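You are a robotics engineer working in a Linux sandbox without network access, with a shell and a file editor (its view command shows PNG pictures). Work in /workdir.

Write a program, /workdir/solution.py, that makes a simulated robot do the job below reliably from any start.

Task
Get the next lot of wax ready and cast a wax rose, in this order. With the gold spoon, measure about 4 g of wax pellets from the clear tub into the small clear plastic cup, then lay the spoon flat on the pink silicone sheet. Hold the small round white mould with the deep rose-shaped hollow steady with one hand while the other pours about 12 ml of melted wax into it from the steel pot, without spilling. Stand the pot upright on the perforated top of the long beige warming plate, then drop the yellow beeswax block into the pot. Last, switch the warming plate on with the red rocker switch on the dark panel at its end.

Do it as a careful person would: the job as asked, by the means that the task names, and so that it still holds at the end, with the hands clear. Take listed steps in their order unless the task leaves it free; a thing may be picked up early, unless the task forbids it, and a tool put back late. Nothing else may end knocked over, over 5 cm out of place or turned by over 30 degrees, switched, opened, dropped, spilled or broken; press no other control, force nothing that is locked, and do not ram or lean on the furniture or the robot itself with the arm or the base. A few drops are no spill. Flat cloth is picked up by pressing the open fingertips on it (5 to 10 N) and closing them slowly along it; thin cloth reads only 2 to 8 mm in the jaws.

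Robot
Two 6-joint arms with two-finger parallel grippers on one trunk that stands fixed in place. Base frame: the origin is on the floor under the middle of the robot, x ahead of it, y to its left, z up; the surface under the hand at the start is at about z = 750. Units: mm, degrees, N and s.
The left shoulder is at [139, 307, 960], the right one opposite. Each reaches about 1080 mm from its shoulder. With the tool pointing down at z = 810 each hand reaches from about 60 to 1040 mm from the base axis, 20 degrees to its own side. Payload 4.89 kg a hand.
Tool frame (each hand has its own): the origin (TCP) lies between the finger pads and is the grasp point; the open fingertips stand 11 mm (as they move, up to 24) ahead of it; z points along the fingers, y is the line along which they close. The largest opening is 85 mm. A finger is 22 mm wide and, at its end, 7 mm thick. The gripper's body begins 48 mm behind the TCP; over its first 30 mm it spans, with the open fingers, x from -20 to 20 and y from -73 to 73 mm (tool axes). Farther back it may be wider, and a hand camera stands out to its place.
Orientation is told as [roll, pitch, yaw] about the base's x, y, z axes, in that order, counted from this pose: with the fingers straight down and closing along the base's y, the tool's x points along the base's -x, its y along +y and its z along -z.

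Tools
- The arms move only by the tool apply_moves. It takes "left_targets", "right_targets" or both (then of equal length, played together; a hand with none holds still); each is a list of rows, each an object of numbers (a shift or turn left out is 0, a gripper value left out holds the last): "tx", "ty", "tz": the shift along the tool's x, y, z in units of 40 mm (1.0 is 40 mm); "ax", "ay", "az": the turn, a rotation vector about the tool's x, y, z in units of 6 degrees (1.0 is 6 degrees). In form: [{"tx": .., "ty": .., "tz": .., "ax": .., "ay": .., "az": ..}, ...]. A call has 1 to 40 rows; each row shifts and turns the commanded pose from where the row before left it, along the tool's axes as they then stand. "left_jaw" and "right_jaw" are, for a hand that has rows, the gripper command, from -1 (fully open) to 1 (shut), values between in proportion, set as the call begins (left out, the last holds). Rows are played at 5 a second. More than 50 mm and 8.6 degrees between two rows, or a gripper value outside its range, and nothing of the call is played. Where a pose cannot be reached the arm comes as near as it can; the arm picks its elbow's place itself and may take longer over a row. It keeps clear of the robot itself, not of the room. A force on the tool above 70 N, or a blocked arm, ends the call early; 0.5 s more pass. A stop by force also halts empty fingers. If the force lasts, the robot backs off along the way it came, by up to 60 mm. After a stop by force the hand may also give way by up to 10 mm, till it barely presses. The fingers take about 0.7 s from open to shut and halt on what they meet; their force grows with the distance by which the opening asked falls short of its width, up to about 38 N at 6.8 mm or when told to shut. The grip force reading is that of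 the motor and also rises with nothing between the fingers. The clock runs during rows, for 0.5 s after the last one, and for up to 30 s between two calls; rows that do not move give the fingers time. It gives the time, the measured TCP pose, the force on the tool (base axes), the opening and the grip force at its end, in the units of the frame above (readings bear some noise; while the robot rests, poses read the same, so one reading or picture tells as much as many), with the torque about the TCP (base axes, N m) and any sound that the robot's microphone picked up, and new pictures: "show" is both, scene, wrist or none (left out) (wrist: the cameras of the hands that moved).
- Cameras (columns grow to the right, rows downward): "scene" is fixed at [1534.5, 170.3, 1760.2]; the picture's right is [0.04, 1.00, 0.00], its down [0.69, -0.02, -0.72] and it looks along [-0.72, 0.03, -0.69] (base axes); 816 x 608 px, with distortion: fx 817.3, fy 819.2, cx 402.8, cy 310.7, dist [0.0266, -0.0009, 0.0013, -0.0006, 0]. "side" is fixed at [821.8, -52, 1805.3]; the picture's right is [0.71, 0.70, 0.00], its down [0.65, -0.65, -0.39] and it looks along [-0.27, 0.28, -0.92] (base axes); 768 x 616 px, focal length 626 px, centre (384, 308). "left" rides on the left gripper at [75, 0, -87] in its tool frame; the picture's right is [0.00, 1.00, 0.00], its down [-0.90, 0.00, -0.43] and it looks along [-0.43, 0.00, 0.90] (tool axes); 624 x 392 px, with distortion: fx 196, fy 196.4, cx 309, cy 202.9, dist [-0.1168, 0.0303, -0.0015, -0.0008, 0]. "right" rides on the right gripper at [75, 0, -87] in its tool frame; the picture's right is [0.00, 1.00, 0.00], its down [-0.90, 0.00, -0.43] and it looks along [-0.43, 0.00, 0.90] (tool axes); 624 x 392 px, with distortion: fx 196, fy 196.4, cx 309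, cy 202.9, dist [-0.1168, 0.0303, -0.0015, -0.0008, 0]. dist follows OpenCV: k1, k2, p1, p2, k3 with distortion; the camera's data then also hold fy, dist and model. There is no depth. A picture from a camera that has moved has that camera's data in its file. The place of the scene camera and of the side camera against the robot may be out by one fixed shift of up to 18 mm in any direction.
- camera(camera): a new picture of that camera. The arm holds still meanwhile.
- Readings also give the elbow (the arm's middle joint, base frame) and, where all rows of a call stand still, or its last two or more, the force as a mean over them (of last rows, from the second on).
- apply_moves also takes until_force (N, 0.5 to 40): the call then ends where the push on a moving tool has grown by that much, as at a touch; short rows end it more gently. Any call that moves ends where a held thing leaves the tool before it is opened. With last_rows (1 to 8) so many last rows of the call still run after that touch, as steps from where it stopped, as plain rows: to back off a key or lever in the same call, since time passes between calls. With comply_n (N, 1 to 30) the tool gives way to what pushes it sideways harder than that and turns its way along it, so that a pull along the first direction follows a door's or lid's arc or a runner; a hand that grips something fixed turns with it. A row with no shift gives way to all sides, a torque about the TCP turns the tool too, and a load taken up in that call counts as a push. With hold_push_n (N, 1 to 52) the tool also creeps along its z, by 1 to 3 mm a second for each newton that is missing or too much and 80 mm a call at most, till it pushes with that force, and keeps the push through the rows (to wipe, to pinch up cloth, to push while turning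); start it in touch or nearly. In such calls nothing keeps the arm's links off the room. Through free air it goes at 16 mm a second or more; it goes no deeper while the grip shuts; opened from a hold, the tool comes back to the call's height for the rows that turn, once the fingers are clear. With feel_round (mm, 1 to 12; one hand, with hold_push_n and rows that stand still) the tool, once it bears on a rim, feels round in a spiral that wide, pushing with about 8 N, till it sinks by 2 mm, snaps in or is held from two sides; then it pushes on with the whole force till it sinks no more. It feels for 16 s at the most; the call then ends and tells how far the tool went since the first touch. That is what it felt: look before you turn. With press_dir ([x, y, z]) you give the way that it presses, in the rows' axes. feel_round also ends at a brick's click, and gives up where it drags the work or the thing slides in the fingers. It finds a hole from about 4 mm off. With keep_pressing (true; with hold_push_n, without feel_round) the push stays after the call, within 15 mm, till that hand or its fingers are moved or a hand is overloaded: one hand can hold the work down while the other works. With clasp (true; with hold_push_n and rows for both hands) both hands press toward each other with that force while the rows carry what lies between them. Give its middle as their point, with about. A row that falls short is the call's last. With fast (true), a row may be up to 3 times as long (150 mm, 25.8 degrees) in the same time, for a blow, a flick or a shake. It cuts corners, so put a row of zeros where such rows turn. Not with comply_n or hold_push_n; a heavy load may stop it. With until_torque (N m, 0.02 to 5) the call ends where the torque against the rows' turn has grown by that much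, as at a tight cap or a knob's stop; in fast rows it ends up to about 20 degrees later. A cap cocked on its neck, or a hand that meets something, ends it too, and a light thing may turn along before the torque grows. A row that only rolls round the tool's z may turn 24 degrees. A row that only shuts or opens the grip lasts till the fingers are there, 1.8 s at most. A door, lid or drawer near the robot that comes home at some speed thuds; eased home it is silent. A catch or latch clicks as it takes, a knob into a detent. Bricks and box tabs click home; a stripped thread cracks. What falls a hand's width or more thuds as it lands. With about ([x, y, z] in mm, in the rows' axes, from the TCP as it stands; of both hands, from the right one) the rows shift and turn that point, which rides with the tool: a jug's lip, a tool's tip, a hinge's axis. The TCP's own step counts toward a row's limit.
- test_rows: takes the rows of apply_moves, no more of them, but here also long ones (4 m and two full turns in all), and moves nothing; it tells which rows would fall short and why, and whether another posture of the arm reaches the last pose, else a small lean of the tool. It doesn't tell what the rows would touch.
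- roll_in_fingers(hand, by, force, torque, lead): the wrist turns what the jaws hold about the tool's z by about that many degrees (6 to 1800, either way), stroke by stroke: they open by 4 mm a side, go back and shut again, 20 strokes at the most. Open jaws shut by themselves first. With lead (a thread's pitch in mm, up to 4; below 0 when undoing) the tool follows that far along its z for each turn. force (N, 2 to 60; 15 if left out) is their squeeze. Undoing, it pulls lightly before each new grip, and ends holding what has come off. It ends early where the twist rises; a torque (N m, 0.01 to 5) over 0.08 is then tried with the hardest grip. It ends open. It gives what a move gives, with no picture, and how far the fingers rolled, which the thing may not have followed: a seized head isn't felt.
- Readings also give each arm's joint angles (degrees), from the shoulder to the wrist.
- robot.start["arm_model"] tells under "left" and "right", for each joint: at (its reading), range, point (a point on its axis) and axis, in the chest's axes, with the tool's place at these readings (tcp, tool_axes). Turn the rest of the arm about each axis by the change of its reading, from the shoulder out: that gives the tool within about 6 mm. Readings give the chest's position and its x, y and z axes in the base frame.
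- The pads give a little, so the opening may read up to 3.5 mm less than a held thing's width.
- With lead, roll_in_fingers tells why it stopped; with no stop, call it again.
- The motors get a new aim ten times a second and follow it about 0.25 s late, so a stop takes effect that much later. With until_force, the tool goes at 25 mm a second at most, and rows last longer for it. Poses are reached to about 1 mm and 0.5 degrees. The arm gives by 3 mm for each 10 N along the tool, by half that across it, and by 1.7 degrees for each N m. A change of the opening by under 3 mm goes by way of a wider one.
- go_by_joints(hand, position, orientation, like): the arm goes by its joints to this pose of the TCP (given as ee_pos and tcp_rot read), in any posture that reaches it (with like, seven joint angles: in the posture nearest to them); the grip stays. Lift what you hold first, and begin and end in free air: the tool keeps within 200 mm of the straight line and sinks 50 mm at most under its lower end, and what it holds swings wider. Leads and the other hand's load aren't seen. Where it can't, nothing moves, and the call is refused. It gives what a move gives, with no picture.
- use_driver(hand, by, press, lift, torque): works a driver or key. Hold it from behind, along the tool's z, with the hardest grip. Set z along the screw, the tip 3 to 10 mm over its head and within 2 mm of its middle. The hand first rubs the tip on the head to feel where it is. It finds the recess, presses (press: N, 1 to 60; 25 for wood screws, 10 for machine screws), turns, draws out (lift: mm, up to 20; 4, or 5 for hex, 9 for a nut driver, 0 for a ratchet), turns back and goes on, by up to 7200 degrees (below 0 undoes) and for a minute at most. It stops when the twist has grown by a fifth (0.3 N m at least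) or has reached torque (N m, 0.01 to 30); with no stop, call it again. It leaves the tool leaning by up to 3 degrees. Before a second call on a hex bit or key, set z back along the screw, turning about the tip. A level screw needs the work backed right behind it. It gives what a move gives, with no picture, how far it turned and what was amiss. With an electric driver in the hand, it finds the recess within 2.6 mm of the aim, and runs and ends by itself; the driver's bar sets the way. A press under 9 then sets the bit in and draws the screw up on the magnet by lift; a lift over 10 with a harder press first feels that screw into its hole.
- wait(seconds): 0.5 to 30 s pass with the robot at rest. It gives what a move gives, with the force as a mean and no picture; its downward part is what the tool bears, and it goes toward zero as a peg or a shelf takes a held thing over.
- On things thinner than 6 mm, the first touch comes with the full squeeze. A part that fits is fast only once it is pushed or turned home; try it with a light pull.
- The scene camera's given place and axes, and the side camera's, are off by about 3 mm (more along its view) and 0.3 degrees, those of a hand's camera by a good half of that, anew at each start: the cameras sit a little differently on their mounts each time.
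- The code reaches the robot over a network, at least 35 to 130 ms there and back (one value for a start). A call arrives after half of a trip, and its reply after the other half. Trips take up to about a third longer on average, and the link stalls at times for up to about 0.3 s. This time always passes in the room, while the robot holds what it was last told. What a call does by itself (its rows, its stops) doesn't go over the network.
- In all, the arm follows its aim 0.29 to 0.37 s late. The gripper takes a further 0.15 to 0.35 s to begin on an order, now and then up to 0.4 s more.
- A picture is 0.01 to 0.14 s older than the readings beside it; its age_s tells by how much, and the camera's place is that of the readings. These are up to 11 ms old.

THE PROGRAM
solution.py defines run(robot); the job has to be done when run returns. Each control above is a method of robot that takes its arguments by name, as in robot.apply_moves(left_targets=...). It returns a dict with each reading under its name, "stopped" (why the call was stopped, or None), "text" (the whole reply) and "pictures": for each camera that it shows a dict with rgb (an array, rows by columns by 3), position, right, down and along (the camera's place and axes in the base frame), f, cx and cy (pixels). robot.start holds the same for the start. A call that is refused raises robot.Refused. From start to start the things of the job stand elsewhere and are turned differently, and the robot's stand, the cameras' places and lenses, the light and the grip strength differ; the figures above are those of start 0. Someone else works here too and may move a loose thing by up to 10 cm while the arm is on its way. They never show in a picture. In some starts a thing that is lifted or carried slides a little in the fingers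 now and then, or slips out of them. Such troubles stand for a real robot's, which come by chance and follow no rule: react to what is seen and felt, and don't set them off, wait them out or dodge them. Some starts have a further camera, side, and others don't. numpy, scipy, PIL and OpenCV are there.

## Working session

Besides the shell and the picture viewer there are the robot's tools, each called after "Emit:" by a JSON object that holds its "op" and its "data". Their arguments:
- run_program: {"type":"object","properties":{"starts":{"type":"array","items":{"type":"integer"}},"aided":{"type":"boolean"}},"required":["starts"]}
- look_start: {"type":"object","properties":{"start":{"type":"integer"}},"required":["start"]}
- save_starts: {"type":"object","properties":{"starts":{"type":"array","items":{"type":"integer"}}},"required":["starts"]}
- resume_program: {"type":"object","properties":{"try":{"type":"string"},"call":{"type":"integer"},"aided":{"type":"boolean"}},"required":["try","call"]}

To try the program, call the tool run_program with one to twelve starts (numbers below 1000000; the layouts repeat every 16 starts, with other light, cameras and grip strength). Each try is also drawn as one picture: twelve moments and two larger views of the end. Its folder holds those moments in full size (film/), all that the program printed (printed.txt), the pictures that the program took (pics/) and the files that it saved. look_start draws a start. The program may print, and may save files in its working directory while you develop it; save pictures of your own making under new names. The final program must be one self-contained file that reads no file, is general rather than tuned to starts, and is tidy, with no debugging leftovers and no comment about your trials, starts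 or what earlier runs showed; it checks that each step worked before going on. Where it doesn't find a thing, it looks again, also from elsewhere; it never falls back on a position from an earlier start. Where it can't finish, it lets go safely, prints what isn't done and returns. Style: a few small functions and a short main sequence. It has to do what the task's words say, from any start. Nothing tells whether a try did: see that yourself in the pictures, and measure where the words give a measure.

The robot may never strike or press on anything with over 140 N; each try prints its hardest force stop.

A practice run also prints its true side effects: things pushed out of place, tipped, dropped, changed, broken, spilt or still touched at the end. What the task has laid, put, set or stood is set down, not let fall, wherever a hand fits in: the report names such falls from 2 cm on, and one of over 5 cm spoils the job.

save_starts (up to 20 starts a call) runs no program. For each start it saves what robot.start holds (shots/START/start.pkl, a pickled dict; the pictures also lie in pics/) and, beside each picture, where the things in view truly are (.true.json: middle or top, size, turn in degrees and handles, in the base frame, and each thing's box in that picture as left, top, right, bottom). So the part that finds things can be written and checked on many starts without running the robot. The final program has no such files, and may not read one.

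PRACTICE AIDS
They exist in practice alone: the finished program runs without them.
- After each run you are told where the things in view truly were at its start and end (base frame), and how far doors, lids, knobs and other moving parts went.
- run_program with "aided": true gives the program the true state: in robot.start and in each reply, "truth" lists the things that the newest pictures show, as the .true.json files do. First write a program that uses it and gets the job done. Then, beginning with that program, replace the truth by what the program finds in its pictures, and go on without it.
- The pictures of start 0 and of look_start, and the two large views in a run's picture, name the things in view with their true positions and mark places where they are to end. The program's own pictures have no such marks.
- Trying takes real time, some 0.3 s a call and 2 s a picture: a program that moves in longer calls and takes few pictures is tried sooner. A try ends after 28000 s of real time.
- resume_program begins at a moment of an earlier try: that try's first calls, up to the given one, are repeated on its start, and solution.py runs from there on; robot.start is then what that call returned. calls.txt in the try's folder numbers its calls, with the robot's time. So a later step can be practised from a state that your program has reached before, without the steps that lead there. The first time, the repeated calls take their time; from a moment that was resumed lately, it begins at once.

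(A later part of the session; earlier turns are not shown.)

```bash
cd /workdir && cat src/f_steps.py
```

```text
# ---------------------------------------------------------------- looking, taking and setting down

HEADINGS = range(0, 360, 15)


def lookout(x, y, heading=0.0, height=330):
    """The upright tool pose whose camera is straight above a place."""
    return tool((x, y, TABLE + height), heading) @ shift(-75)


def survey(job):
    """Look the bench over from above; what is not found so is sought from closer by."""
    pictures = []
    for hand, x, y in [(job.right, 450, -50), (job.right, 450, -280), (job.left, 450, 480), (job.left, 450, 230), (job.left, 780, 340)]:
        hand.travel(lookout(x, y))
        pictures.append(hand.look())
    for name in ("plate", "sheet", "tub", "pot", "mould", "block", "spoon", "cup"):
        pose = find(name, pictures, job.things)
        if pose is not None:
            job.things[name] = pose
        else:
            hand = job.right if name in ("pot", "mould") else job.left
            hand.other.park()
            locate(hand, name)


def make_way(hand, place):
    """Carry a load away from a place that it may hide."""
    if hand.held and distance(hand.pose(), place) < 230:
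        spots = [shift(*offset) @ level(hand.pose(), 75) for radius in (130, 220) for offset in ring(radius, 0, 12)]
        ways = [(max(260 - distance(spot, place), 0) + distance(spot, hand.pose()) / 20, [spot]) for spot in spots]
        with suppress(NoRoom):
            hand.travel(hand.choose(ways)[0], step=12)


def search(hand, name):
    """Pictures from where the hand is, then from around a thing's last place, then from all over the bench."""
    yield hand.look()
    places = [(x, y) for y in (340, 520, 160, -20, -200, -360)[::hand.side] for x in (560, 400, 760)]
    if name in hand.things:
        make_way(hand.other, hand.things[name])
        last = hand.things[name][:2, 3]
        places = [*(last + np.roll([(0, 0), (0, 110), (110, 0), (0, -110), (-110, 0)], len(hand.missed), 0)), *places]
    for x, y in places:
        try:
            hand.travel(hand.choose([(0, [lookout(x, y, heading, 260) @ inv(hand.grip)]) for heading in HEADINGS])[0])
        except NoRoom:
            continue
        yield hand.look()


def locate(hand, name):
    for picture in search(hand, name):
        pose = find_close(name, picture, hand.things)
        if pose is not None:
            hand.things[name] = pose
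            return
    raise Failed(f"the {name} was not found")


def approach(hand, name, ways, **options):
    """Go to the start of the best of some ways laid out in a thing's frame, till a look finds the thing unmoved."""
    for tries in range(6):
        expected = hand.things[name]
        try:
            planned = hand.choose([(handicap, expected @ way) for handicap, way in ways], (name,))
        except NoRoom:
            locate(hand, name)
            if alike(hand.things[name], expected, 5):
                raise
            continue
        hand.travel(planned[0], **options)
        locate(hand, name)
        way = hand.things[name] @ inv(expected) @ planned
        if alike(way[0], planned[0], 15) and not alike(way[0], hand.pose(), 15):
            hand.missed.append(planned[0] @ hand.grip)
            if tries > 1:
                hand.travel(way[0])
        if alike(way[0], hand.pose(), 15):
            return way
    raise Failed(f"the {name} does not stay put")


def pick_up(hand, name, variants, hover, opening, widths, lift):
    """Grip a thing and lift it; gives the grip chosen. The variants of its usual grip are (handicap, shift, turn, lean)."""
    if hand.held == name:
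        return hand.grip
    hand.other.park()
    usual = LOADS[name][0]
    grips = [(handicap, shift(along) @ frame(usual[:3, 3], turn, lean) @ shift(*-usual[:3, 3]) @ usual)
             for handicap, along, turn, lean in variants]
    way = approach(hand, name, [(handicap, [pose @ shift(z=-hover), pose @ shift(z=-25), pose]) for handicap, pose in grips],
                   opening=opening)
    hand.move(*way[:2], step=20)
    if name == "spoon":
        hand.move(way[2] @ shift(z=-7), step=10)
        hand.move(way[2] @ shift(z=5), step=1.5, until_force=2)
    elif hand.move(way[2], step=10, until_force=4):
        raise Failed(f"the {hand.name} hand met something on its way to the {name}")
    hand.move(rest=6, opening=0)
    if not widths[0] < hand.width() < widths[1]:
        raise Failed(f"the {hand.name} hand missed the {name}")
    grip = inv(hand.things[name]) @ way[2]
    hand.carry(name)
    hand.move(shift(z=lift) @ hand.pose(), step=10)
    return grip


def set_down(hand, pose):
    """Lower what is held till it touches, let go and draw back. What the touch pushes out of the fingers is down as well."""
    touched = hand.move(shift(z=12) @ pose, step=5, until_force=4)
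    try:
        if not (touched or hand.move(shift(z=-20) @ pose, step=1.5, until_force=2.5)):
            raise Failed(f"the {hand.held} touched nothing")
    except Slipped:
        withdraw(hand)
    else:
        let_go(hand, pose)


def let_go(hand, pose):
    hand.things[hand.held] = level(hand.pose(), pose[2, 3] - TABLE)
    hand.carry(None)
    hand.move(rest=5, opening=hand.width() + 16)
    hand.move(hand.aim @ shift(z=-80), step=15)


def put_aside(hand):
    """Set what is held down on the nearest place of the table that leaves room for its usual grip."""
    start, far_edge, height = hand.pose(), hand.things["plate"][0, 3] - 160, TABLE + LEVELS.get(hand.held, 0)
    below = np.clip(start[:2, 3], (far_edge - 220, -300), (far_edge, 540))
    spots = [below, *itertools.product(far_edge - np.array([0, 60, 120, 180]), range(-300, 550, 60))]
    places = [frame((x, y, height), heading_of(start) + turn) for x, y in spots for turn in range(0, 360, 60)]
    hover, regrip = shift(z=np.clip(start[2, 3] - height, 12, 45)), LOADS[hand.held][0] @ inv(hand.grip)
    way = hand.choose([(distance(place, start) / 20 + 2 * max(15 - hand.room([place @ regrip]), 0), [hover @ place, place])
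                       for place in places])
    hand.travel(way[0], turn=5)
    set_down(hand, way[1])


def withdraw(hand):
    """Come clear of the work: a load is raised and set level; an empty hand draws back, opening first unless it is shut."""
    pose = hand.pose()
    at_work = pose[2, 3] < TABLE + 70 or hand.room([pose]) < min(hand.room([pose], BULK), 5)
    if hand.held == "pot":
        hand.move(level(pose, pose[2, 3] - TABLE + 30 * at_work), step=10, turn=3)
    elif hand.held:
        hand.move(shift(z=80 * at_work) @ pose, level(pose, pose[2, 3] - TABLE + 80 * at_work), step=10, turn=4)
    elif at_work:
        if hand.width() > 1.5:
            hand.move(rest=5, opening=min(hand.width() + 20, 85))
        hand.move(pose @ shift(z=-30), shift(z=45) @ pose @ shift(z=-65), step=15)


def ease_off(hand):
    """Step out of a pose so cramped that no way leads on from it."""
    for _ in range(4):
        if hand.room([hand.pose()]) < 3:
            steps = [frame(hand.pose()[:3, 3] + (x, y, z), turn) @ shift(*-hand.pose()[:3, 3]) @ hand.pose()
                     for z, x, y, turn in itertools.product((25, 0), (0, -25, 25), (0, -25, 25), (0, -10, 10))]
            hand.move(max(steps, key=lambda pose: hand.room([pose])), step=15, turn=5)


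# ---------------------------------------------------------------- the pellets

def bowl_path(heading, stages):
    """Spoon poses over a vessel from (distance past its middle, height, nose-down pitch)."""
    return frame(heading=heading) @ np.array([frame((ahead, 0, height), pitch=pitch) for ahead, height, pitch in stages])


SCOOP = [(42, 110, 0), (-5, 100, 40), (-5, 80, 55), (-5, 40, 55), (8, 19, 55), (20, 18, 41), (22, 30, 34), (22, 45, 25),
         (22, 65, 10), (22, 88, 0)]
TIP_IN = [(42, 95, 0), (-3, 80, 0), (-3, 58, 0), (-3, 50, 25), (-3, 45, 45), (-3, 42, 70), (-3, 70, 55)]


def take_spoon(hand):
    """Have the spoon by the end of its handle; if it lies too cramped for that, move it first by any grip that has room."""
    working = [(2 * abs(turn), 0, turn, 0) for turn in (0, -7, 7, -12, 12)]
    spare = [(45 + abs(lean) / 2, along, turn, lean) for along in (-15, 40, 70) for turn in (0, 180) for lean in (0, -25, 25, -45, 45)]
    for _ in range(3):
        grip = pick_up(hand, "spoon", working + spare, 100, 22, (2.5, 9), 70)
        if distance(inv(grip), inv(LOADS["spoon"][0])) < 35:
            return spoonful(hand)
        hand.grip = grip
        put_aside(hand)
    raise Failed("the spoon cannot be taken by the end of its handle")


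def scoop(hand, at_most):
    """Take a spoonful from the tub and tip back what is too much; gives its grams."""
    way = approach(hand, "tub", [(0, bowl_path(heading, SCOOP)) for heading in HEADINGS])
    spoonful(hand)
    hand.move(*way[1:4], step=15)
    hand.move(*way[4:8], step=6, turn=3)
    hand.move(*way[8:], step=10, turn=4)
    grams = spoonful(hand)
    for pitch in range(28, 70, 4):
        if grams <= at_most:
            break
        hand.move(way[-1] @ frame((-22, 0, -18), pitch=20), way[-1] @ frame((-22, 0, -26), pitch=pitch), step=10, turn=4, rest=2)
        hand.move(way[-1] @ frame((-22, 0, -18), pitch=20), way[-1], step=10, turn=4)
        grams = spoonful(hand)
    return grams


def tip_into_cup(job):
    """Empty the spoon into the cup and count what went in."""
    hand = job.left
    way = approach(hand, "cup", [(0, bowl_path(heading, TIP_IN)) for heading in HEADINGS])
    grams = spoonful(hand)
    hand.move(*way[1:3], step=12)
    hand.move(*way[3:6], step=10, turn=4, rest=3)
    job.grams += grams
    hand.move(way[6], way[0], step=15)
    job.grams -= spoonful(hand)


def measure_pellets(job):
    take_spoon(job.left)
    for _ in range(12):
        if job.grams > 3.65:
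            locate(job.left, "cup")
            print(f"{job.grams:.1f} g of pellets are in the cup")
            return
        if scoop(job.left, 4.35 - job.grams) > 0.05:
            tip_into_cup(job)
    raise Failed("the spoon takes up too little")


def lay_spoon(job):
    hand = job.left
    take_spoon(hand)
    ways = [(abs(turn) / 2, [frame((0, 0, height), end + turn) @ shift(60) for height in (110, 40)])
            for end in (0, 180) for turn in (0, -15, 15, -30, 30)]
    way = approach(hand, "sheet", ways)
    spoonful(hand)
    hand.move(*way, step=15)
    set_down(hand, shift(z=-33) @ way[1])
    locate(hand, "spoon")
    if distance(job.things["spoon"] @ shift(-60), job.things["sheet"]) > 40:
        raise Failed("the spoon does not lie in the middle of the sheet")


# ---------------------------------------------------------------- the casting

def pouring(mould, azimuth, spout, tilt, back=0.0):
    """The pot tilted over one spout (1 or -1), whose lip points along the azimuth at the mould's middle."""
    height = np.interp(tilt, (0, 25, 42, 60), (106, 88, 65, 57))
    return frame(above(mould, height), azimuth) @ shift(-back) @ frame(heading=-90 * spout, roll=-spout * tilt) @ shift(0, -63 * spout, -61)


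def pour_path(mould, azimuth, spout, tilt):
    return np.array([pouring(mould, azimuth, spout, *stage) for stage in ((0, 70), (25, 45), (42, 0), (tilt, 0))])


def hold_path(mould, azimuth):
    hold = tool(above(mould, 23), azimuth, 62) @ shift(z=-5)
    return np.array([shift(z=45) @ hold @ shift(z=-65), shift(z=3) @ hold @ shift(z=-55), hold])


def casting_plans(pourer, grip):
    """Ways to cast, as (room, azimuth, spout, azimuth of the holding hand); first the roomiest, with the pot over the table."""
    things, side = pourer.things, pourer.side
    blocks, load, plans = obstacles(things, ("mould", "pot")), carried(inv(grip), POT), []
    for spout, azimuth in itertools.product((1, -1), range(0, 360, 10)):
        way = pour_path(things["mould"], azimuth, spout, 58)
        tools, overhang = way @ grip, max(things["plate"][0, 3] - 410 - way[0, 0, 3], 0)
        room = clearance(side, tools, blocks, load)
        for aside in (-15, 0, 15, 30, 45, 60) if room > 0 else ():
            hold = hold_path(things["mould"], azimuth + spout * aside)
            least = min(room, clearance(-side, hold, blocks, other=body(side, tools).reshape(-1, 4)),
                        ball_gap(carried(hold[-1], HAND), carried(tools, load).reshape(-1, 4)) + 15)
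            plans.append((least / (1 + overhang / 50), azimuth, spout, azimuth + spout * aside))
    return sorted((plan for plan in plans if plan[0] > 0), reverse=True)


def plan_casting(pourer):
    """The best way to cast that both hands can get to; if there is none, the pot is put down for the other hand."""
    mould, holder = pourer.things["mould"], pourer.other
    for _, azimuth, spout, hold_azimuth in casting_plans(pourer, pourer.grip)[:40]:
        pour, hold = pour_path(mould, azimuth, spout, 58), hold_path(mould, hold_azimuth)
        if not pourer.mishaps(pour) + holder.mishaps(hold) and pourer.route(pour[0])[0] >= 0 and holder.route(hold[0], pour[0])[0] >= 3:
            return azimuth, spout, hold_azimuth
    put_aside(pourer)
    raise NoRoom(f"the {pourer.name} hand has no room to pour")


def choose_pourer(job):
    """The hand that has the pot; else the right one, unless it is short of room and the left has more."""
    def room(hand):
        plans, grip = casting_plans(hand, POT_SEAT) or [(-100,)], job.things["pot"] @ POT_GRIP
        return min(plans[0][0], clearance(hand.side, [grip @ shift(z=-90), grip], obstacles(job.things, ("pot",))), 12)

    return job.holding("pot") or max((job.right, job.left), key=room)


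def take_pot(hand):
    """Have the pot level and well in hand; if it has slid, set it down and grip it anew."""
    for _ in range(3):
        pick_up(hand, "pot", [(3 * abs(turn), 0, turn, 0) for turn in (0, -6, 6)], 90, 56, (29, 40), 45)
        grip = pot_in_hand(hand)
        if grip is not None:
            hand.grip = grip
        seated = rim_gap(grip, POT_SEAT) < 25
        hand.move(level(hand.pose(), max(hand.pose()[2, 3] - TABLE, 45 if seated else 12)), step=10, turn=3)
        if seated:
            return
        hand.other.park()
        put_aside(hand)
    raise Failed("the pot keeps sliding in the fingers")


def check_pot(hand):
    if rim_gap(pot_in_hand(hand), hand.grip) > 7:
        raise Failed("the pot slid in the fingers")


def hold_mould(holder, pourer):
    """Bring the pot beside the mould and close the free hand round it; gives the pour's azimuth and spout."""
    for _ in range(4):
        holder.park()
        expected = holder.things["mould"]
        azimuth, spout, hold_azimuth = plan_casting(pourer)
        pourer.travel(pouring(expected, azimuth, spout, 0, 70), turn=5)
        holder.travel(hold_path(expected, hold_azimuth)[0], opening=85)
        locate(holder, "mould")
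        way = hold_path(holder.things["mould"], hold_azimuth)
        if distance(way[0], holder.pose()) < 15:
            holder.move(way[1], step=15)
            if holder.move(way[2], step=10, until_force=4):
                raise Failed(f"the {holder.name} hand met something on its way to the mould")
            holder.move(rest=7, opening=60)
            if holder.width() < 61.5:
                raise Failed(f"the {holder.name} hand missed the mould")
            return azimuth, spout
    raise Failed("the mould does not stay put")


def pour_once(hand, azimuth, spout, tilt):
    """Tilt the pot over the mould till the wax all but runs, dip it briefly to the given tilt, and right it again."""
    mould = hand.things["mould"]
    upright, leaning, over, dipped = pour_path(mould, azimuth, spout, tilt)
    brink = pouring(mould, azimuth, spout, tilt - 6)
    for stages in ([upright], [leaning, over]):
        hand.move(*stages, step=12, turn=3)
        check_pot(hand)
    hand.move(brink, turn=1.5, rest=7)
    hand.move(dipped, dipped, brink, over, turn=2.2, rest=4)
    hand.move(leaning, upright, step=12, turn=3)


def cast_rose(job):
    """Pour in dips of a few ml, each set by what the last one gave, till the mould holds enough."""
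    pourer = choose_pourer(job)
    holder = pourer.other
    take_pot(pourer)
    azimuth, spout = hold_mould(holder, pourer)
    volume = wax_cast(holder)
    tilt = 52 + volume / 5
    while volume < 11.2:
        if tilt > 60:
            raise Failed("too little wax runs from the pot")
        pour_once(pourer, azimuth, spout, tilt)
        before, volume = volume, wax_cast(holder)
        tilt += np.clip((min((12 - volume) / 2, 3.5) - 0.7 * (volume - before)) / 1.5, -0.8, 1.2)
    print(f"{volume:.1f} ml of wax are in the mould")
    withdraw(holder)


# ---------------------------------------------------------------- the warming plate

def stand_pot(job):
    """Stand the pot in the middle of the plate, its handle clear of the block and of the switch."""
    hand = job.holding("pot") or job.left
    hand.other.park()
    take_pot(hand)
    places = [job.things["plate"] @ frame((0, 0, 30), heading) for heading in range(-180, 16, 15)]
    way = hand.choose([(max(240 - distance(place @ shift(190), job.things["block"]), 0), [place, place @ shift(23, 0, 47)])
                       for place in places], ("plate",))
    hand.travel(way[0], turn=5)
    check_pot(hand)
    set_down(hand, shift(z=-30) @ way[0])
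    locate(hand, "pot")
    if distance(job.things["pot"], job.things["plate"]) > 20:
        raise Failed("the pot does not stand in the middle of the plate")


def take_block(job):
    """Pick the block up with whichever hand has room for it; gives that hand."""
    for hand in (job.holding("block") or job.left, job.right):
        with suppress(NoRoom):
            pick_up(hand, "block", [(abs(lean), 0, turn, lean) for turn in (0, 180) for lean in (0, -10, 10, -20, 20)], 90, 50, (24, 35), 45)
            return hand
    raise NoRoom("neither hand has room at the block")


def block_in_pot(things):
    return "block" in things and distance(things["block"], things["pot"]) < 45


def drop_block(job):
    if not block_in_pot(job.things):
        hand = take_block(job)
        stages = ((50, 0, 110), (0, 0, 85), (0, 0, 20))
        way = approach(hand, "pot", [(0, [frame(heading=heading) @ shift(*place) for place in stages]) for heading in HEADINGS])
        hand.move(*way[1:], step=15)
        let_go(hand, shift(z=-17) @ way[2])
        hand.move(way[0] @ LOADS["block"][0])
    locate(min((job.left, job.right), key=lambda hand: distance(hand.aim, job.things["pot"])), "block")
    if not block_in_pot(job.things):
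        raise Failed("the block is not in the pot")


def switch_on(job):
    hand = job.left
    job.right.park()
    job.things["switch"] = job.things["plate"] @ shift(60, 169, -73)
    press = tool((0, 0, 0), 90, 45) @ shift(-11, 0, -24)
    way = approach(hand, "switch", [(0, [shift(0, y, z) @ press for y, z in ((50, 25), (15, 0), (-10, 0))])], opening=50)
    clicks = hand.clicks
    hand.move(way[1], step=15, rest=3, opening=0)
    hand.move(way[2], step=1.5, until_force=8)
    hand.move(way[1], way[0], step=15)
    if hand.clicks == clicks:
        raise Failed("the switch did not click")


# ---------------------------------------------------------------- the job

STEPS = [(survey, "find the things"), (measure_pellets, "measure 4 g of pellets into the cup"),
         (lay_spoon, "lay the spoon on the sheet"), (cast_rose, "pour 12 ml of wax into the mould"),
         (stand_pot, "stand the pot on the plate"), (drop_block, "drop the block into the pot"),
         (switch_on, "switch the plate on")]


class Job:
    """The hands, the things seen, and how far the work has come."""

    def __init__(self, robot):
        self.robot, self.things, self.grams = robot, {}, 0.0
        self.left, self.right = Hand(robot, "left", 1, self.things), Hand(robot, "right", -1, self.things)
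        self.left.other, self.right.other = self.right, self.left

    def holding(self, name):
        return next((hand for hand in (self.left, self.right) if hand.held == name), None)

    def works(self, action, subject):
        try:
            action(subject)
            return True
        except (Failed, self.robot.Refused) as trouble:
            print(f"{action.__name__}: {trouble}")
            return False

    def attempt(self, step):
        for _ in range(5):
            if self.works(step, self):
                return True
            for action, hand in itertools.product((withdraw, ease_off), (self.right, self.left)):
                self.works(action, hand)
        return False

    def clear_hands(self):
        for hand in sorted((self.left, self.right), key=lambda hand: bool(hand.held)):
            if not hand.held or self.works(put_aside, hand):
                self.works(Hand.park, hand)


def run(robot):
    job, to_do = Job(robot), list(STEPS)
    while to_do and job.attempt(to_do[0][0]):
        to_do.pop(0)
    job.clear_hands()
    if to_do:
        print("Not done:", "; ".join(words for _, words in to_do))
```

```bash
cd /workdir && cat src/a_geometry.py src/b_room.py src/c_hand.py
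```

```text
"""Measure wax pellets, cast a wax rose and put the pot on the warming plate.

Lengths are in mm, angles in degrees, poses are 4 x 4 matrices in the robot's base frame.
"""
import itertools
from contextlib import suppress

import cv2
import numpy as np
from numpy.linalg import inv, norm
from scipy.spatial.transform import Rotation

TABLE = 750.0
UP = np.array([0.0, 0.0, 1.0])
DOWN = np.diag([-1.0, 1.0, -1.0, 1.0])


class Failed(Exception):
    """A step did not work."""


class Slipped(Failed):
    """A held thing left the fingers."""


class NoRoom(Failed):
    """A move was not begun, for want of a clear way."""


# ---------------------------------------------------------------- geometry

def frame(place=(0, 0, 0), heading=0.0, pitch=0.0, roll=0.0):
    pose = np.eye(4)
    pose[:3, :3] = Rotation.from_euler("xyz", [roll, pitch, heading], degrees=True).as_matrix()
    pose[:3, 3] = place
    return pose


def shift(x=0.0, y=0.0, z=0.0):
    return frame((x, y, z))


def tool(place, heading=0.0, lean=0.0):
    """A tool pose, fingers down, with the wrist leaning towards the heading."""
    return frame(place, heading, lean) @ DOWN


def above(pose, height):
    """The place at a height over the table that lies straight above or below a pose."""
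    return np.array([pose[0, 3], pose[1, 3], TABLE + height])


def heading_of(pose):
    return np.degrees(np.arctan2(pose[1, 1], pose[0, 1])) - 90


def swing_between(a, b):
    return (heading_of(b) - heading_of(a) + 180) % 360 - 180


def level(pose, height):
    """A pose set level at a height over the table."""
    return frame(above(pose, height), heading_of(pose))


def apply(pose, points):
    return points @ np.swapaxes(pose[..., :3, :3], -1, -2) + pose[..., None, :3, 3]


def turn_between(a, b):
    return Rotation.from_matrix(a[:3, :3].T @ b[:3, :3]).as_rotvec(degrees=True)


def blend(a, b, share):
    pose = a.copy()
    pose[:3, :3] = a[:3, :3] @ Rotation.from_rotvec(share * turn_between(a, b), degrees=True).as_matrix()
    pose[:3, 3] += share * (b[:3, 3] - a[:3, 3])
    return pose


def distance(a, b):
    return norm(a[:3, 3] - b[:3, 3])


def alike(a, b, within=50):
    return distance(a, b) < within and norm(turn_between(a, b)) < 12


def ring(radius, z, count=90):
    angle = np.linspace(0, 2 * np.pi, count, endpoint=False)
    return np.stack([radius * np.cos(angle), radius * np.sin(angle), z + 0 * angle], -1)


# ---------------------------------------------------------------- reach and clearance
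# Arms, hands and loads are covered by balls (x, y, z, radius).

def balls(points, radius):
    return np.concatenate([points, np.full(points.shape[:-1] + (1,), radius)], -1)


def carried(poses, shape):
    places = apply(poses, shape[:, :3])
    return np.concatenate([places, np.broadcast_to(shape[:, 3:], places.shape[:-1] + (1,))], -1)


HAND = np.array([(0, 0, -75, 34), (0, 0, -105, 39), (0, 0, -140, 39), (0, 0, -175, 41), (0, 0, -210, 42),
                 (0, 0, -255, 43), (-42, 0, -100, 24), (80, 0, -98, 21)]
                + [(0, s * y, z, r) for s in (-1, 1)
                   for y, z, r in [(28, 10, 11), (36, -18, 15), (42, -40, 19), (42, -66, 23)]], float)
KNUCKLES = np.array([(0, -42, -66, 33), (0, 42, -66, 33)], float)
POT = np.concatenate([balls(ring(61, 57, 20), 8), balls(ring(48, 32, 12), 10), balls(ring(38, 12, 12), 12),
                      [(-100, 0, 52, 20), (130, 0, 68, 14), (155, 0, 70, 14), (180, 0, 72, 14)]])
SPOON = np.array([(0, 0, 3, 12), (-40, 0, 0, 5), (-70, 0, 0, 5), (-130, 0, 0, 8)], float)
BLOCK = np.array([(-10, 0, 12, 17), (10, 0, 12, 17)], float)
NOTHING = np.zeros((0, 4))
JOINT_RANGE = np.array([(-170, -95, 20, -66, 12, -175), (170, 112, 164, 273, 168, 175)])


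def posture(side, poses):
    """Solve the arm (side 1 left, -1 right) for tool poses: degrees to spare, and the balls of its four parts."""
    def dot(a, b):
        return (a * b).sum(-1)

    def rod(a, b, radius, count):
        return balls(a[:, None] + np.linspace(0, 1, count)[:, None] * (b - a)[:, None], radius)

    along, camera = poses[:, :3, 2], poses[:, :3, 0]
    wrist = poses[:, :3, 3] - 242 * along
    base = np.broadcast_to([60, 420 * side, 960], wrist.shape)
    x, y, _ = (wrist - base).T
    swing = np.arctan2(y, x) + side * np.arcsin(np.minimum(134 / np.hypot(x, y), 1))
    out = np.stack([np.cos(swing), np.sin(swing), 0 * swing], -1)
    across = side * np.cross(out, UP)
    link = side * np.cross(across, along)
    link /= norm(link, axis=-1, keepdims=True) + 1e-9
    reach = wrist - 100 * link - 134 * across - base
    bend = np.arccos(np.clip((dot(reach, reach) - 425 ** 2 - 392 ** 2) / (2 * 425 * 392), -1, 1))
    lean = np.arctan2(dot(reach, out), reach[:, 2]) - np.arctan2(392 * np.sin(bend), 425 + 392 * np.cos(bend))
    nod = (lean + bend - np.arctan2(dot(link, out), link[:, 2]) + np.pi / 2 + 1.3) % (2 * np.pi) - 1.3
    roll = side * np.arctan2(dot(np.cross(link, camera), along), -dot(link, camera))
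    joints = np.degrees(np.stack([-side * swing, lean, bend, nod, np.arccos(dot(along, across)), np.unwrap(roll)], -1))
    spare = np.minimum(joints - JOINT_RANGE[0], JOINT_RANGE[1] - joints).min()
    elbow = base + 425 * (np.sin(lean)[:, None] * out + np.cos(lean)[:, None] * UP)
    shoulder = base + 138 * across
    parts = [[rod(wrist, wrist - 115 * link, 46, 3), rod(wrist - 100 * link, base + reach + 15 * across, 50, 3)],
             [rod(1.06 * (base + reach) - 0.06 * elbow, elbow, 58, 8)],
             [rod(elbow, elbow + 150 * across, 65, 3), rod(elbow + 138 * across, shoulder, 64, 7)],
             [rod(shoulder, shoulder - 30 * UP, 95, 2), rod(base, base - 120 * UP, 75, 2)]]
    return min(spare, np.hypot(x, y).min() / 4 - 45), [np.concatenate(part, 1) for part in parts]


def ball_gap(a, b):
    gaps = norm(a[..., :, None, :3] - b[..., None, :, :3], axis=-1) - a[..., :, None, 3] - b[..., None, :, 3]
    return gaps.min(initial=1e3)


def block_gap(shape, blocks):
    """Gap between balls and upright rounded blocks (x, y, half x, half y, rounding, top)."""
    shape = shape.reshape(-1, 1, 4)
    aside = np.maximum(norm(np.maximum(abs(shape[..., :2] - blocks[:, :2]) - blocks[:, 2:4], 0), axis=-1) - blocks[:, 4], 0)
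    return (np.hypot(aside, np.maximum(shape[..., 2] - blocks[:, 5], 0)) - shape[..., 3]).min()


def obstacles(things, without=()):
    """The robot's stand, the things seen, and the cluttered bench beside and behind the warming plate."""
    blocks = [(50, 0, 125, 545, 0, 800), (-20, 0, 0, 0, 30, 2000)]
    for name, pose in things.items():
        for x, y, half_x, half_y, rounding, top in BULK.get(name, ()) if name not in without else ():
            blocks.append((*(pose @ (x, y, 0, 1))[:2], half_x, half_y, rounding, pose[2, 3] + top))
    return np.array(blocks, float)


BULK = {"tub": [(0, 0, 0, 0, 53, 70)], "cup": [(0, 0, 0, 0, 27, 45)], "mould": [(0, 0, 0, 0, 35, 36)],
        "block": [(0, 0, 0, 0, 27, 16)], "spoon": [(0, 0, 0, 0, 30, 0)],
        "pot": [(0, 0, 0, 0, 72, 62), (-95, 0, 0, 0, 22, 62), (115, 0, 0, 0, 25, 72), (170, 0, 0, 0, 25, 76)],
        "plate": [(0, 0, 50, 94, 0, 0), (11, 16, 82, 146, 0, -44), (250, -400, 290, 300, 0, -60),
                  (100, -870, 120, 120, 0, 20), (420, 200, 160, 170, 0, 200), (215, 420, 0, 0, 65, 100),
                  (40, 520, 0, 0, 90, -30), (-36, 374, 0, 0, 55, -84)]}


def body(side, poses, load=NOTHING):
    return np.concatenate([carried(poses, np.concatenate([HAND, load])), *posture(side, poses)[1]], 1)


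def clearance(side, poses, blocks, load=NOTHING, other=NOTHING):
    """The least room in mm along tool poses; a degree of joint travel counts as 2 mm."""
    poses = np.array(poses)
    spare, (wrist, forearm, upper_arm, shoulder) = posture(side, poses)
    if spare < 0:
        return 2 * spare - 50
    hand = carried(poses, np.concatenate([HAND, load]))
    links = np.concatenate([wrist, forearm, upper_arm], 1)
    return min(2 * spare, block_gap(hand, blocks), block_gap(links, blocks), (links[..., 2] - links[..., 3]).min() - TABLE,
               ball_gap(hand, other), ball_gap(links, other) - 10, ball_gap(hand, forearm) + 12,
               ball_gap(carried(poses, KNUCKLES), forearm), ball_gap(hand, upper_arm), ball_gap(hand, shoulder),
               ball_gap(wrist, upper_arm) - 18)


def route_poses(start, goal, turn, heights, bulge):
    """Straight up, across between two heights while turning about the vertical, and straight down."""
    end = frame(heading=-turn) @ goal
    way = [start]
    for share in np.linspace(0, 1, 3 + int(abs(turn) / 15 + distance(start, goal) / 40)):
        pose = frame(heading=share * turn) @ blend(start, end, share)
        place = start[:2, 3] + share * (goal[:2, 3] - start[:2, 3]) + np.sin(np.pi * share) * np.array(bulge)
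        pose[:3, 3] = (*place, np.interp(share, (0, 1), heights))
        way.append(pose)
    return np.array(way + [goal])


def best_route(side, start, goal, blocks, grip, load, other):
    """The roomiest low and short way for a load (grip: the tool in the load's frame), as (room, poses)."""
    swing = swing_between(start, goal)
    ends = np.array([start[2, 3], goal[2, 3]])
    routes = [((abs(extra) + norm(bulge) + abs(heights - ends).sum()) / 40 + rise / 12, swing + extra, heights + rise, bulge)
              for extra in (0, np.copysign(360, -swing)) for heights in (ends, np.full(2, ends.max()))
              for rise in (0, 30, 70, 130, 220) for bulge in ((0, 0), (120, 0), (-120, 0), (0, 150), (0, -150))]
    best_merit, best = -np.inf, (-100, None)
    for detour, *route in sorted(routes, key=lambda route: route[0]):
        if 30 - detour <= best_merit:
            break
        way = route_poses(start, goal, *route)
        if posture(side, way @ grip)[0] > -3:
            room = min(clearance(side, way[1:-1] @ grip, blocks, carried(inv(grip), load), other), 30)
            if room - detour + 100 * min(room - 5, 0) > best_merit:
                best_merit, best = room - detour + 100 * min(room - 5, 0), (room, way[1:])
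    return best

# ---------------------------------------------------------------- the hands

# The pot's two handle wires are taken so deep that the fingertips curl round under them; that tips it a little into its seat.
POT_GRIP, POT_SEAT = tool((71, 0, 39), 0, 22), tool((73, 0, 36.5), 0, 16.5)

# For each thing that is carried: the tool's pose in the thing's frame, its balls, and the longest row in mm.
LOADS = {None: (np.eye(4), NOTHING, 45), "spoon": (tool((-103, 0, 17), 180), SPOON, 20),
         "pot": (POT_GRIP, POT, 20), "block": (tool((0, 0, 27)), BLOCK, 30)}


def resting(things, name, pose):
    """Where a thing that is let go at a pose comes to rest: on the plate, on the sheet or on the table."""
    for support, halves in (("plate", (50, 94)), ("sheet", (108, 79))):
        if (abs(pose[:2, 3] - things[support][:2, 3]) < halves).all():
            return level(pose, things[support][2, 3] - TABLE + LEVELS.get(name, 0))
    return level(pose, LEVELS.get(name, 0))


class Hand:
    """An arm with its gripper and camera. While it holds a thing, poses are those of that thing."""

    def __init__(self, robot, name, side, things):
        self.robot, self.name, self.side, self.things = robot, name, side, things
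        self.other, self.reply, self.clicks, self.missed = None, robot.start, 0, []
        self.aim = self.tool()
        self.carry(None)

    def carry(self, name):
        self.held, self.held_width = name, self.width()
        self.grip, self.load, self.stride = LOADS[name]
        self.things.pop(name, None)

    def width(self):
        return self.reply[self.name + "_gripper_width"]

    def tool(self):
        roll, pitch, yaw = self.reply[self.name + "_tcp_rot"]
        return frame(self.reply[self.name + "_ee_pos"], yaw, pitch, roll) @ DOWN

    def pose(self):
        return self.aim @ inv(self.grip)

    def body(self, pose=None):
        aim = self.aim if pose is None else pose @ self.grip
        return body(self.side, aim[None], carried(inv(self.grip), self.load))[0]

    def rows(self, way, step, turn):
        stages = [self.pose()]
        for pose in way:
            start, angle = stages[-1], norm(turn_between(stages[-1], pose))
            sweep = distance(start, pose) + np.radians(angle) * norm(self.grip[:3, 3])
            count = int(max(distance(start, pose) / step, angle / turn, sweep / 48)) + 1
            stages += [blend(start, pose, (k + 1) / count) for k in range(count)]
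        tools = [stage @ self.grip for stage in stages]
        return [dict(zip(("tx", "ty", "tz", "ax", "ay", "az"),
                         map(float, [*(inv(a) @ b)[:3, 3] / 40, *turn_between(a, b) / 6]))) for a, b in zip(tools, tools[1:])]

    def move(self, *way, step=None, turn=8, rest=0, opening=None, **options):
        """Pass through poses and rest for some rows. True if the touch asked for with until_force ended the move."""
        rows = self.rows(way, step or self.stride, turn) + [{"tx": 0.0}] * rest
        if opening is not None:
            options[self.name + "_jaw"] = 1 - 2 * opening / 85
        for first in range(0, len(rows), 40):
            self.reply = self.robot.apply_moves(**{self.name + "_targets": rows[first:first + 40]}, **options)
            self.clicks += "click" in self.reply["text"]
            stopped = self.reply["stopped"] or ""
            if stopped:
                break
        goal, reached = way[-1] @ self.grip if way else self.aim, self.tool()
        astray = distance(goal, reached) > 8 or norm(turn_between(goal, reached)) > 4
        self.aim = reached if stopped or astray else blend(goal, reached, 0.2 if way else 0)
        if self.held and (self.width() < self.held_width / 2 or "left the tool" in stopped):
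            name, self.things[self.held] = self.held, resting(self.things, self.held, self.pose())
            self.carry(None)
            raise Slipped(f"the {name} slipped out of the {self.name} hand")
        if "left the tool" in stopped:
            return self.move(*way, step=step, turn=turn, rest=rest, **options)
        touched = "until_force" in options and "asked" in stopped
        if (stopped or astray) and not touched:
            self.missed.append(reached)
            raise Failed(f"the {self.name} hand did not get there ({stopped or 'out of reach'})")
        return touched

    def look(self):
        self.move(rest=1, show="wrist")
        return self.reply["pictures"][self.name]

    def room(self, way, without=()):
        return clearance(self.side, np.array(way) @ self.grip, obstacles(self.things, without),
                         carried(inv(self.grip), self.load), self.other.body())

    def route(self, goal, other_at=None):
        return best_route(self.side, self.pose(), goal, obstacles(self.things), self.grip, self.load, self.other.body(other_at))

    def travel(self, goal, **options):
        room, way = self.route(goal)
        if room < 0:
            raise NoRoom(f"the {self.name} hand has no clear way")
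        self.move(*way, **options)

    def mishaps(self, way):
        """How often the hand has been stopped, or has looked in vain, at poses like these."""
        return sum(any(alike(miss, pose @ self.grip) for pose in way) for miss in self.missed)

    def choose(self, ways, without=()):
        """The best of some (handicap, poses) ways: roomy, with little turning, and unlike those that went wrong."""
        def merit(handicap, way):
            return min(self.room(way, without), 30) - handicap - 40 * self.mishaps(way) - abs(swing_between(self.pose(), way[0])) / 30

        roomy = [(handicap, way) for handicap, way in ways if self.room(way, without) >= 0]
        for _, way in sorted(roomy, key=lambda way: -merit(*way))[:12]:
            if self.route(way[0])[0] >= 0:
                return np.array(way)
        raise NoRoom(f"the {self.name} hand has no room to work")

    def park(self):
        rest = tool((480, 420 * self.side, TABLE + 330))
        if distance(rest, self.aim) > 20:
            self.travel(rest)
```

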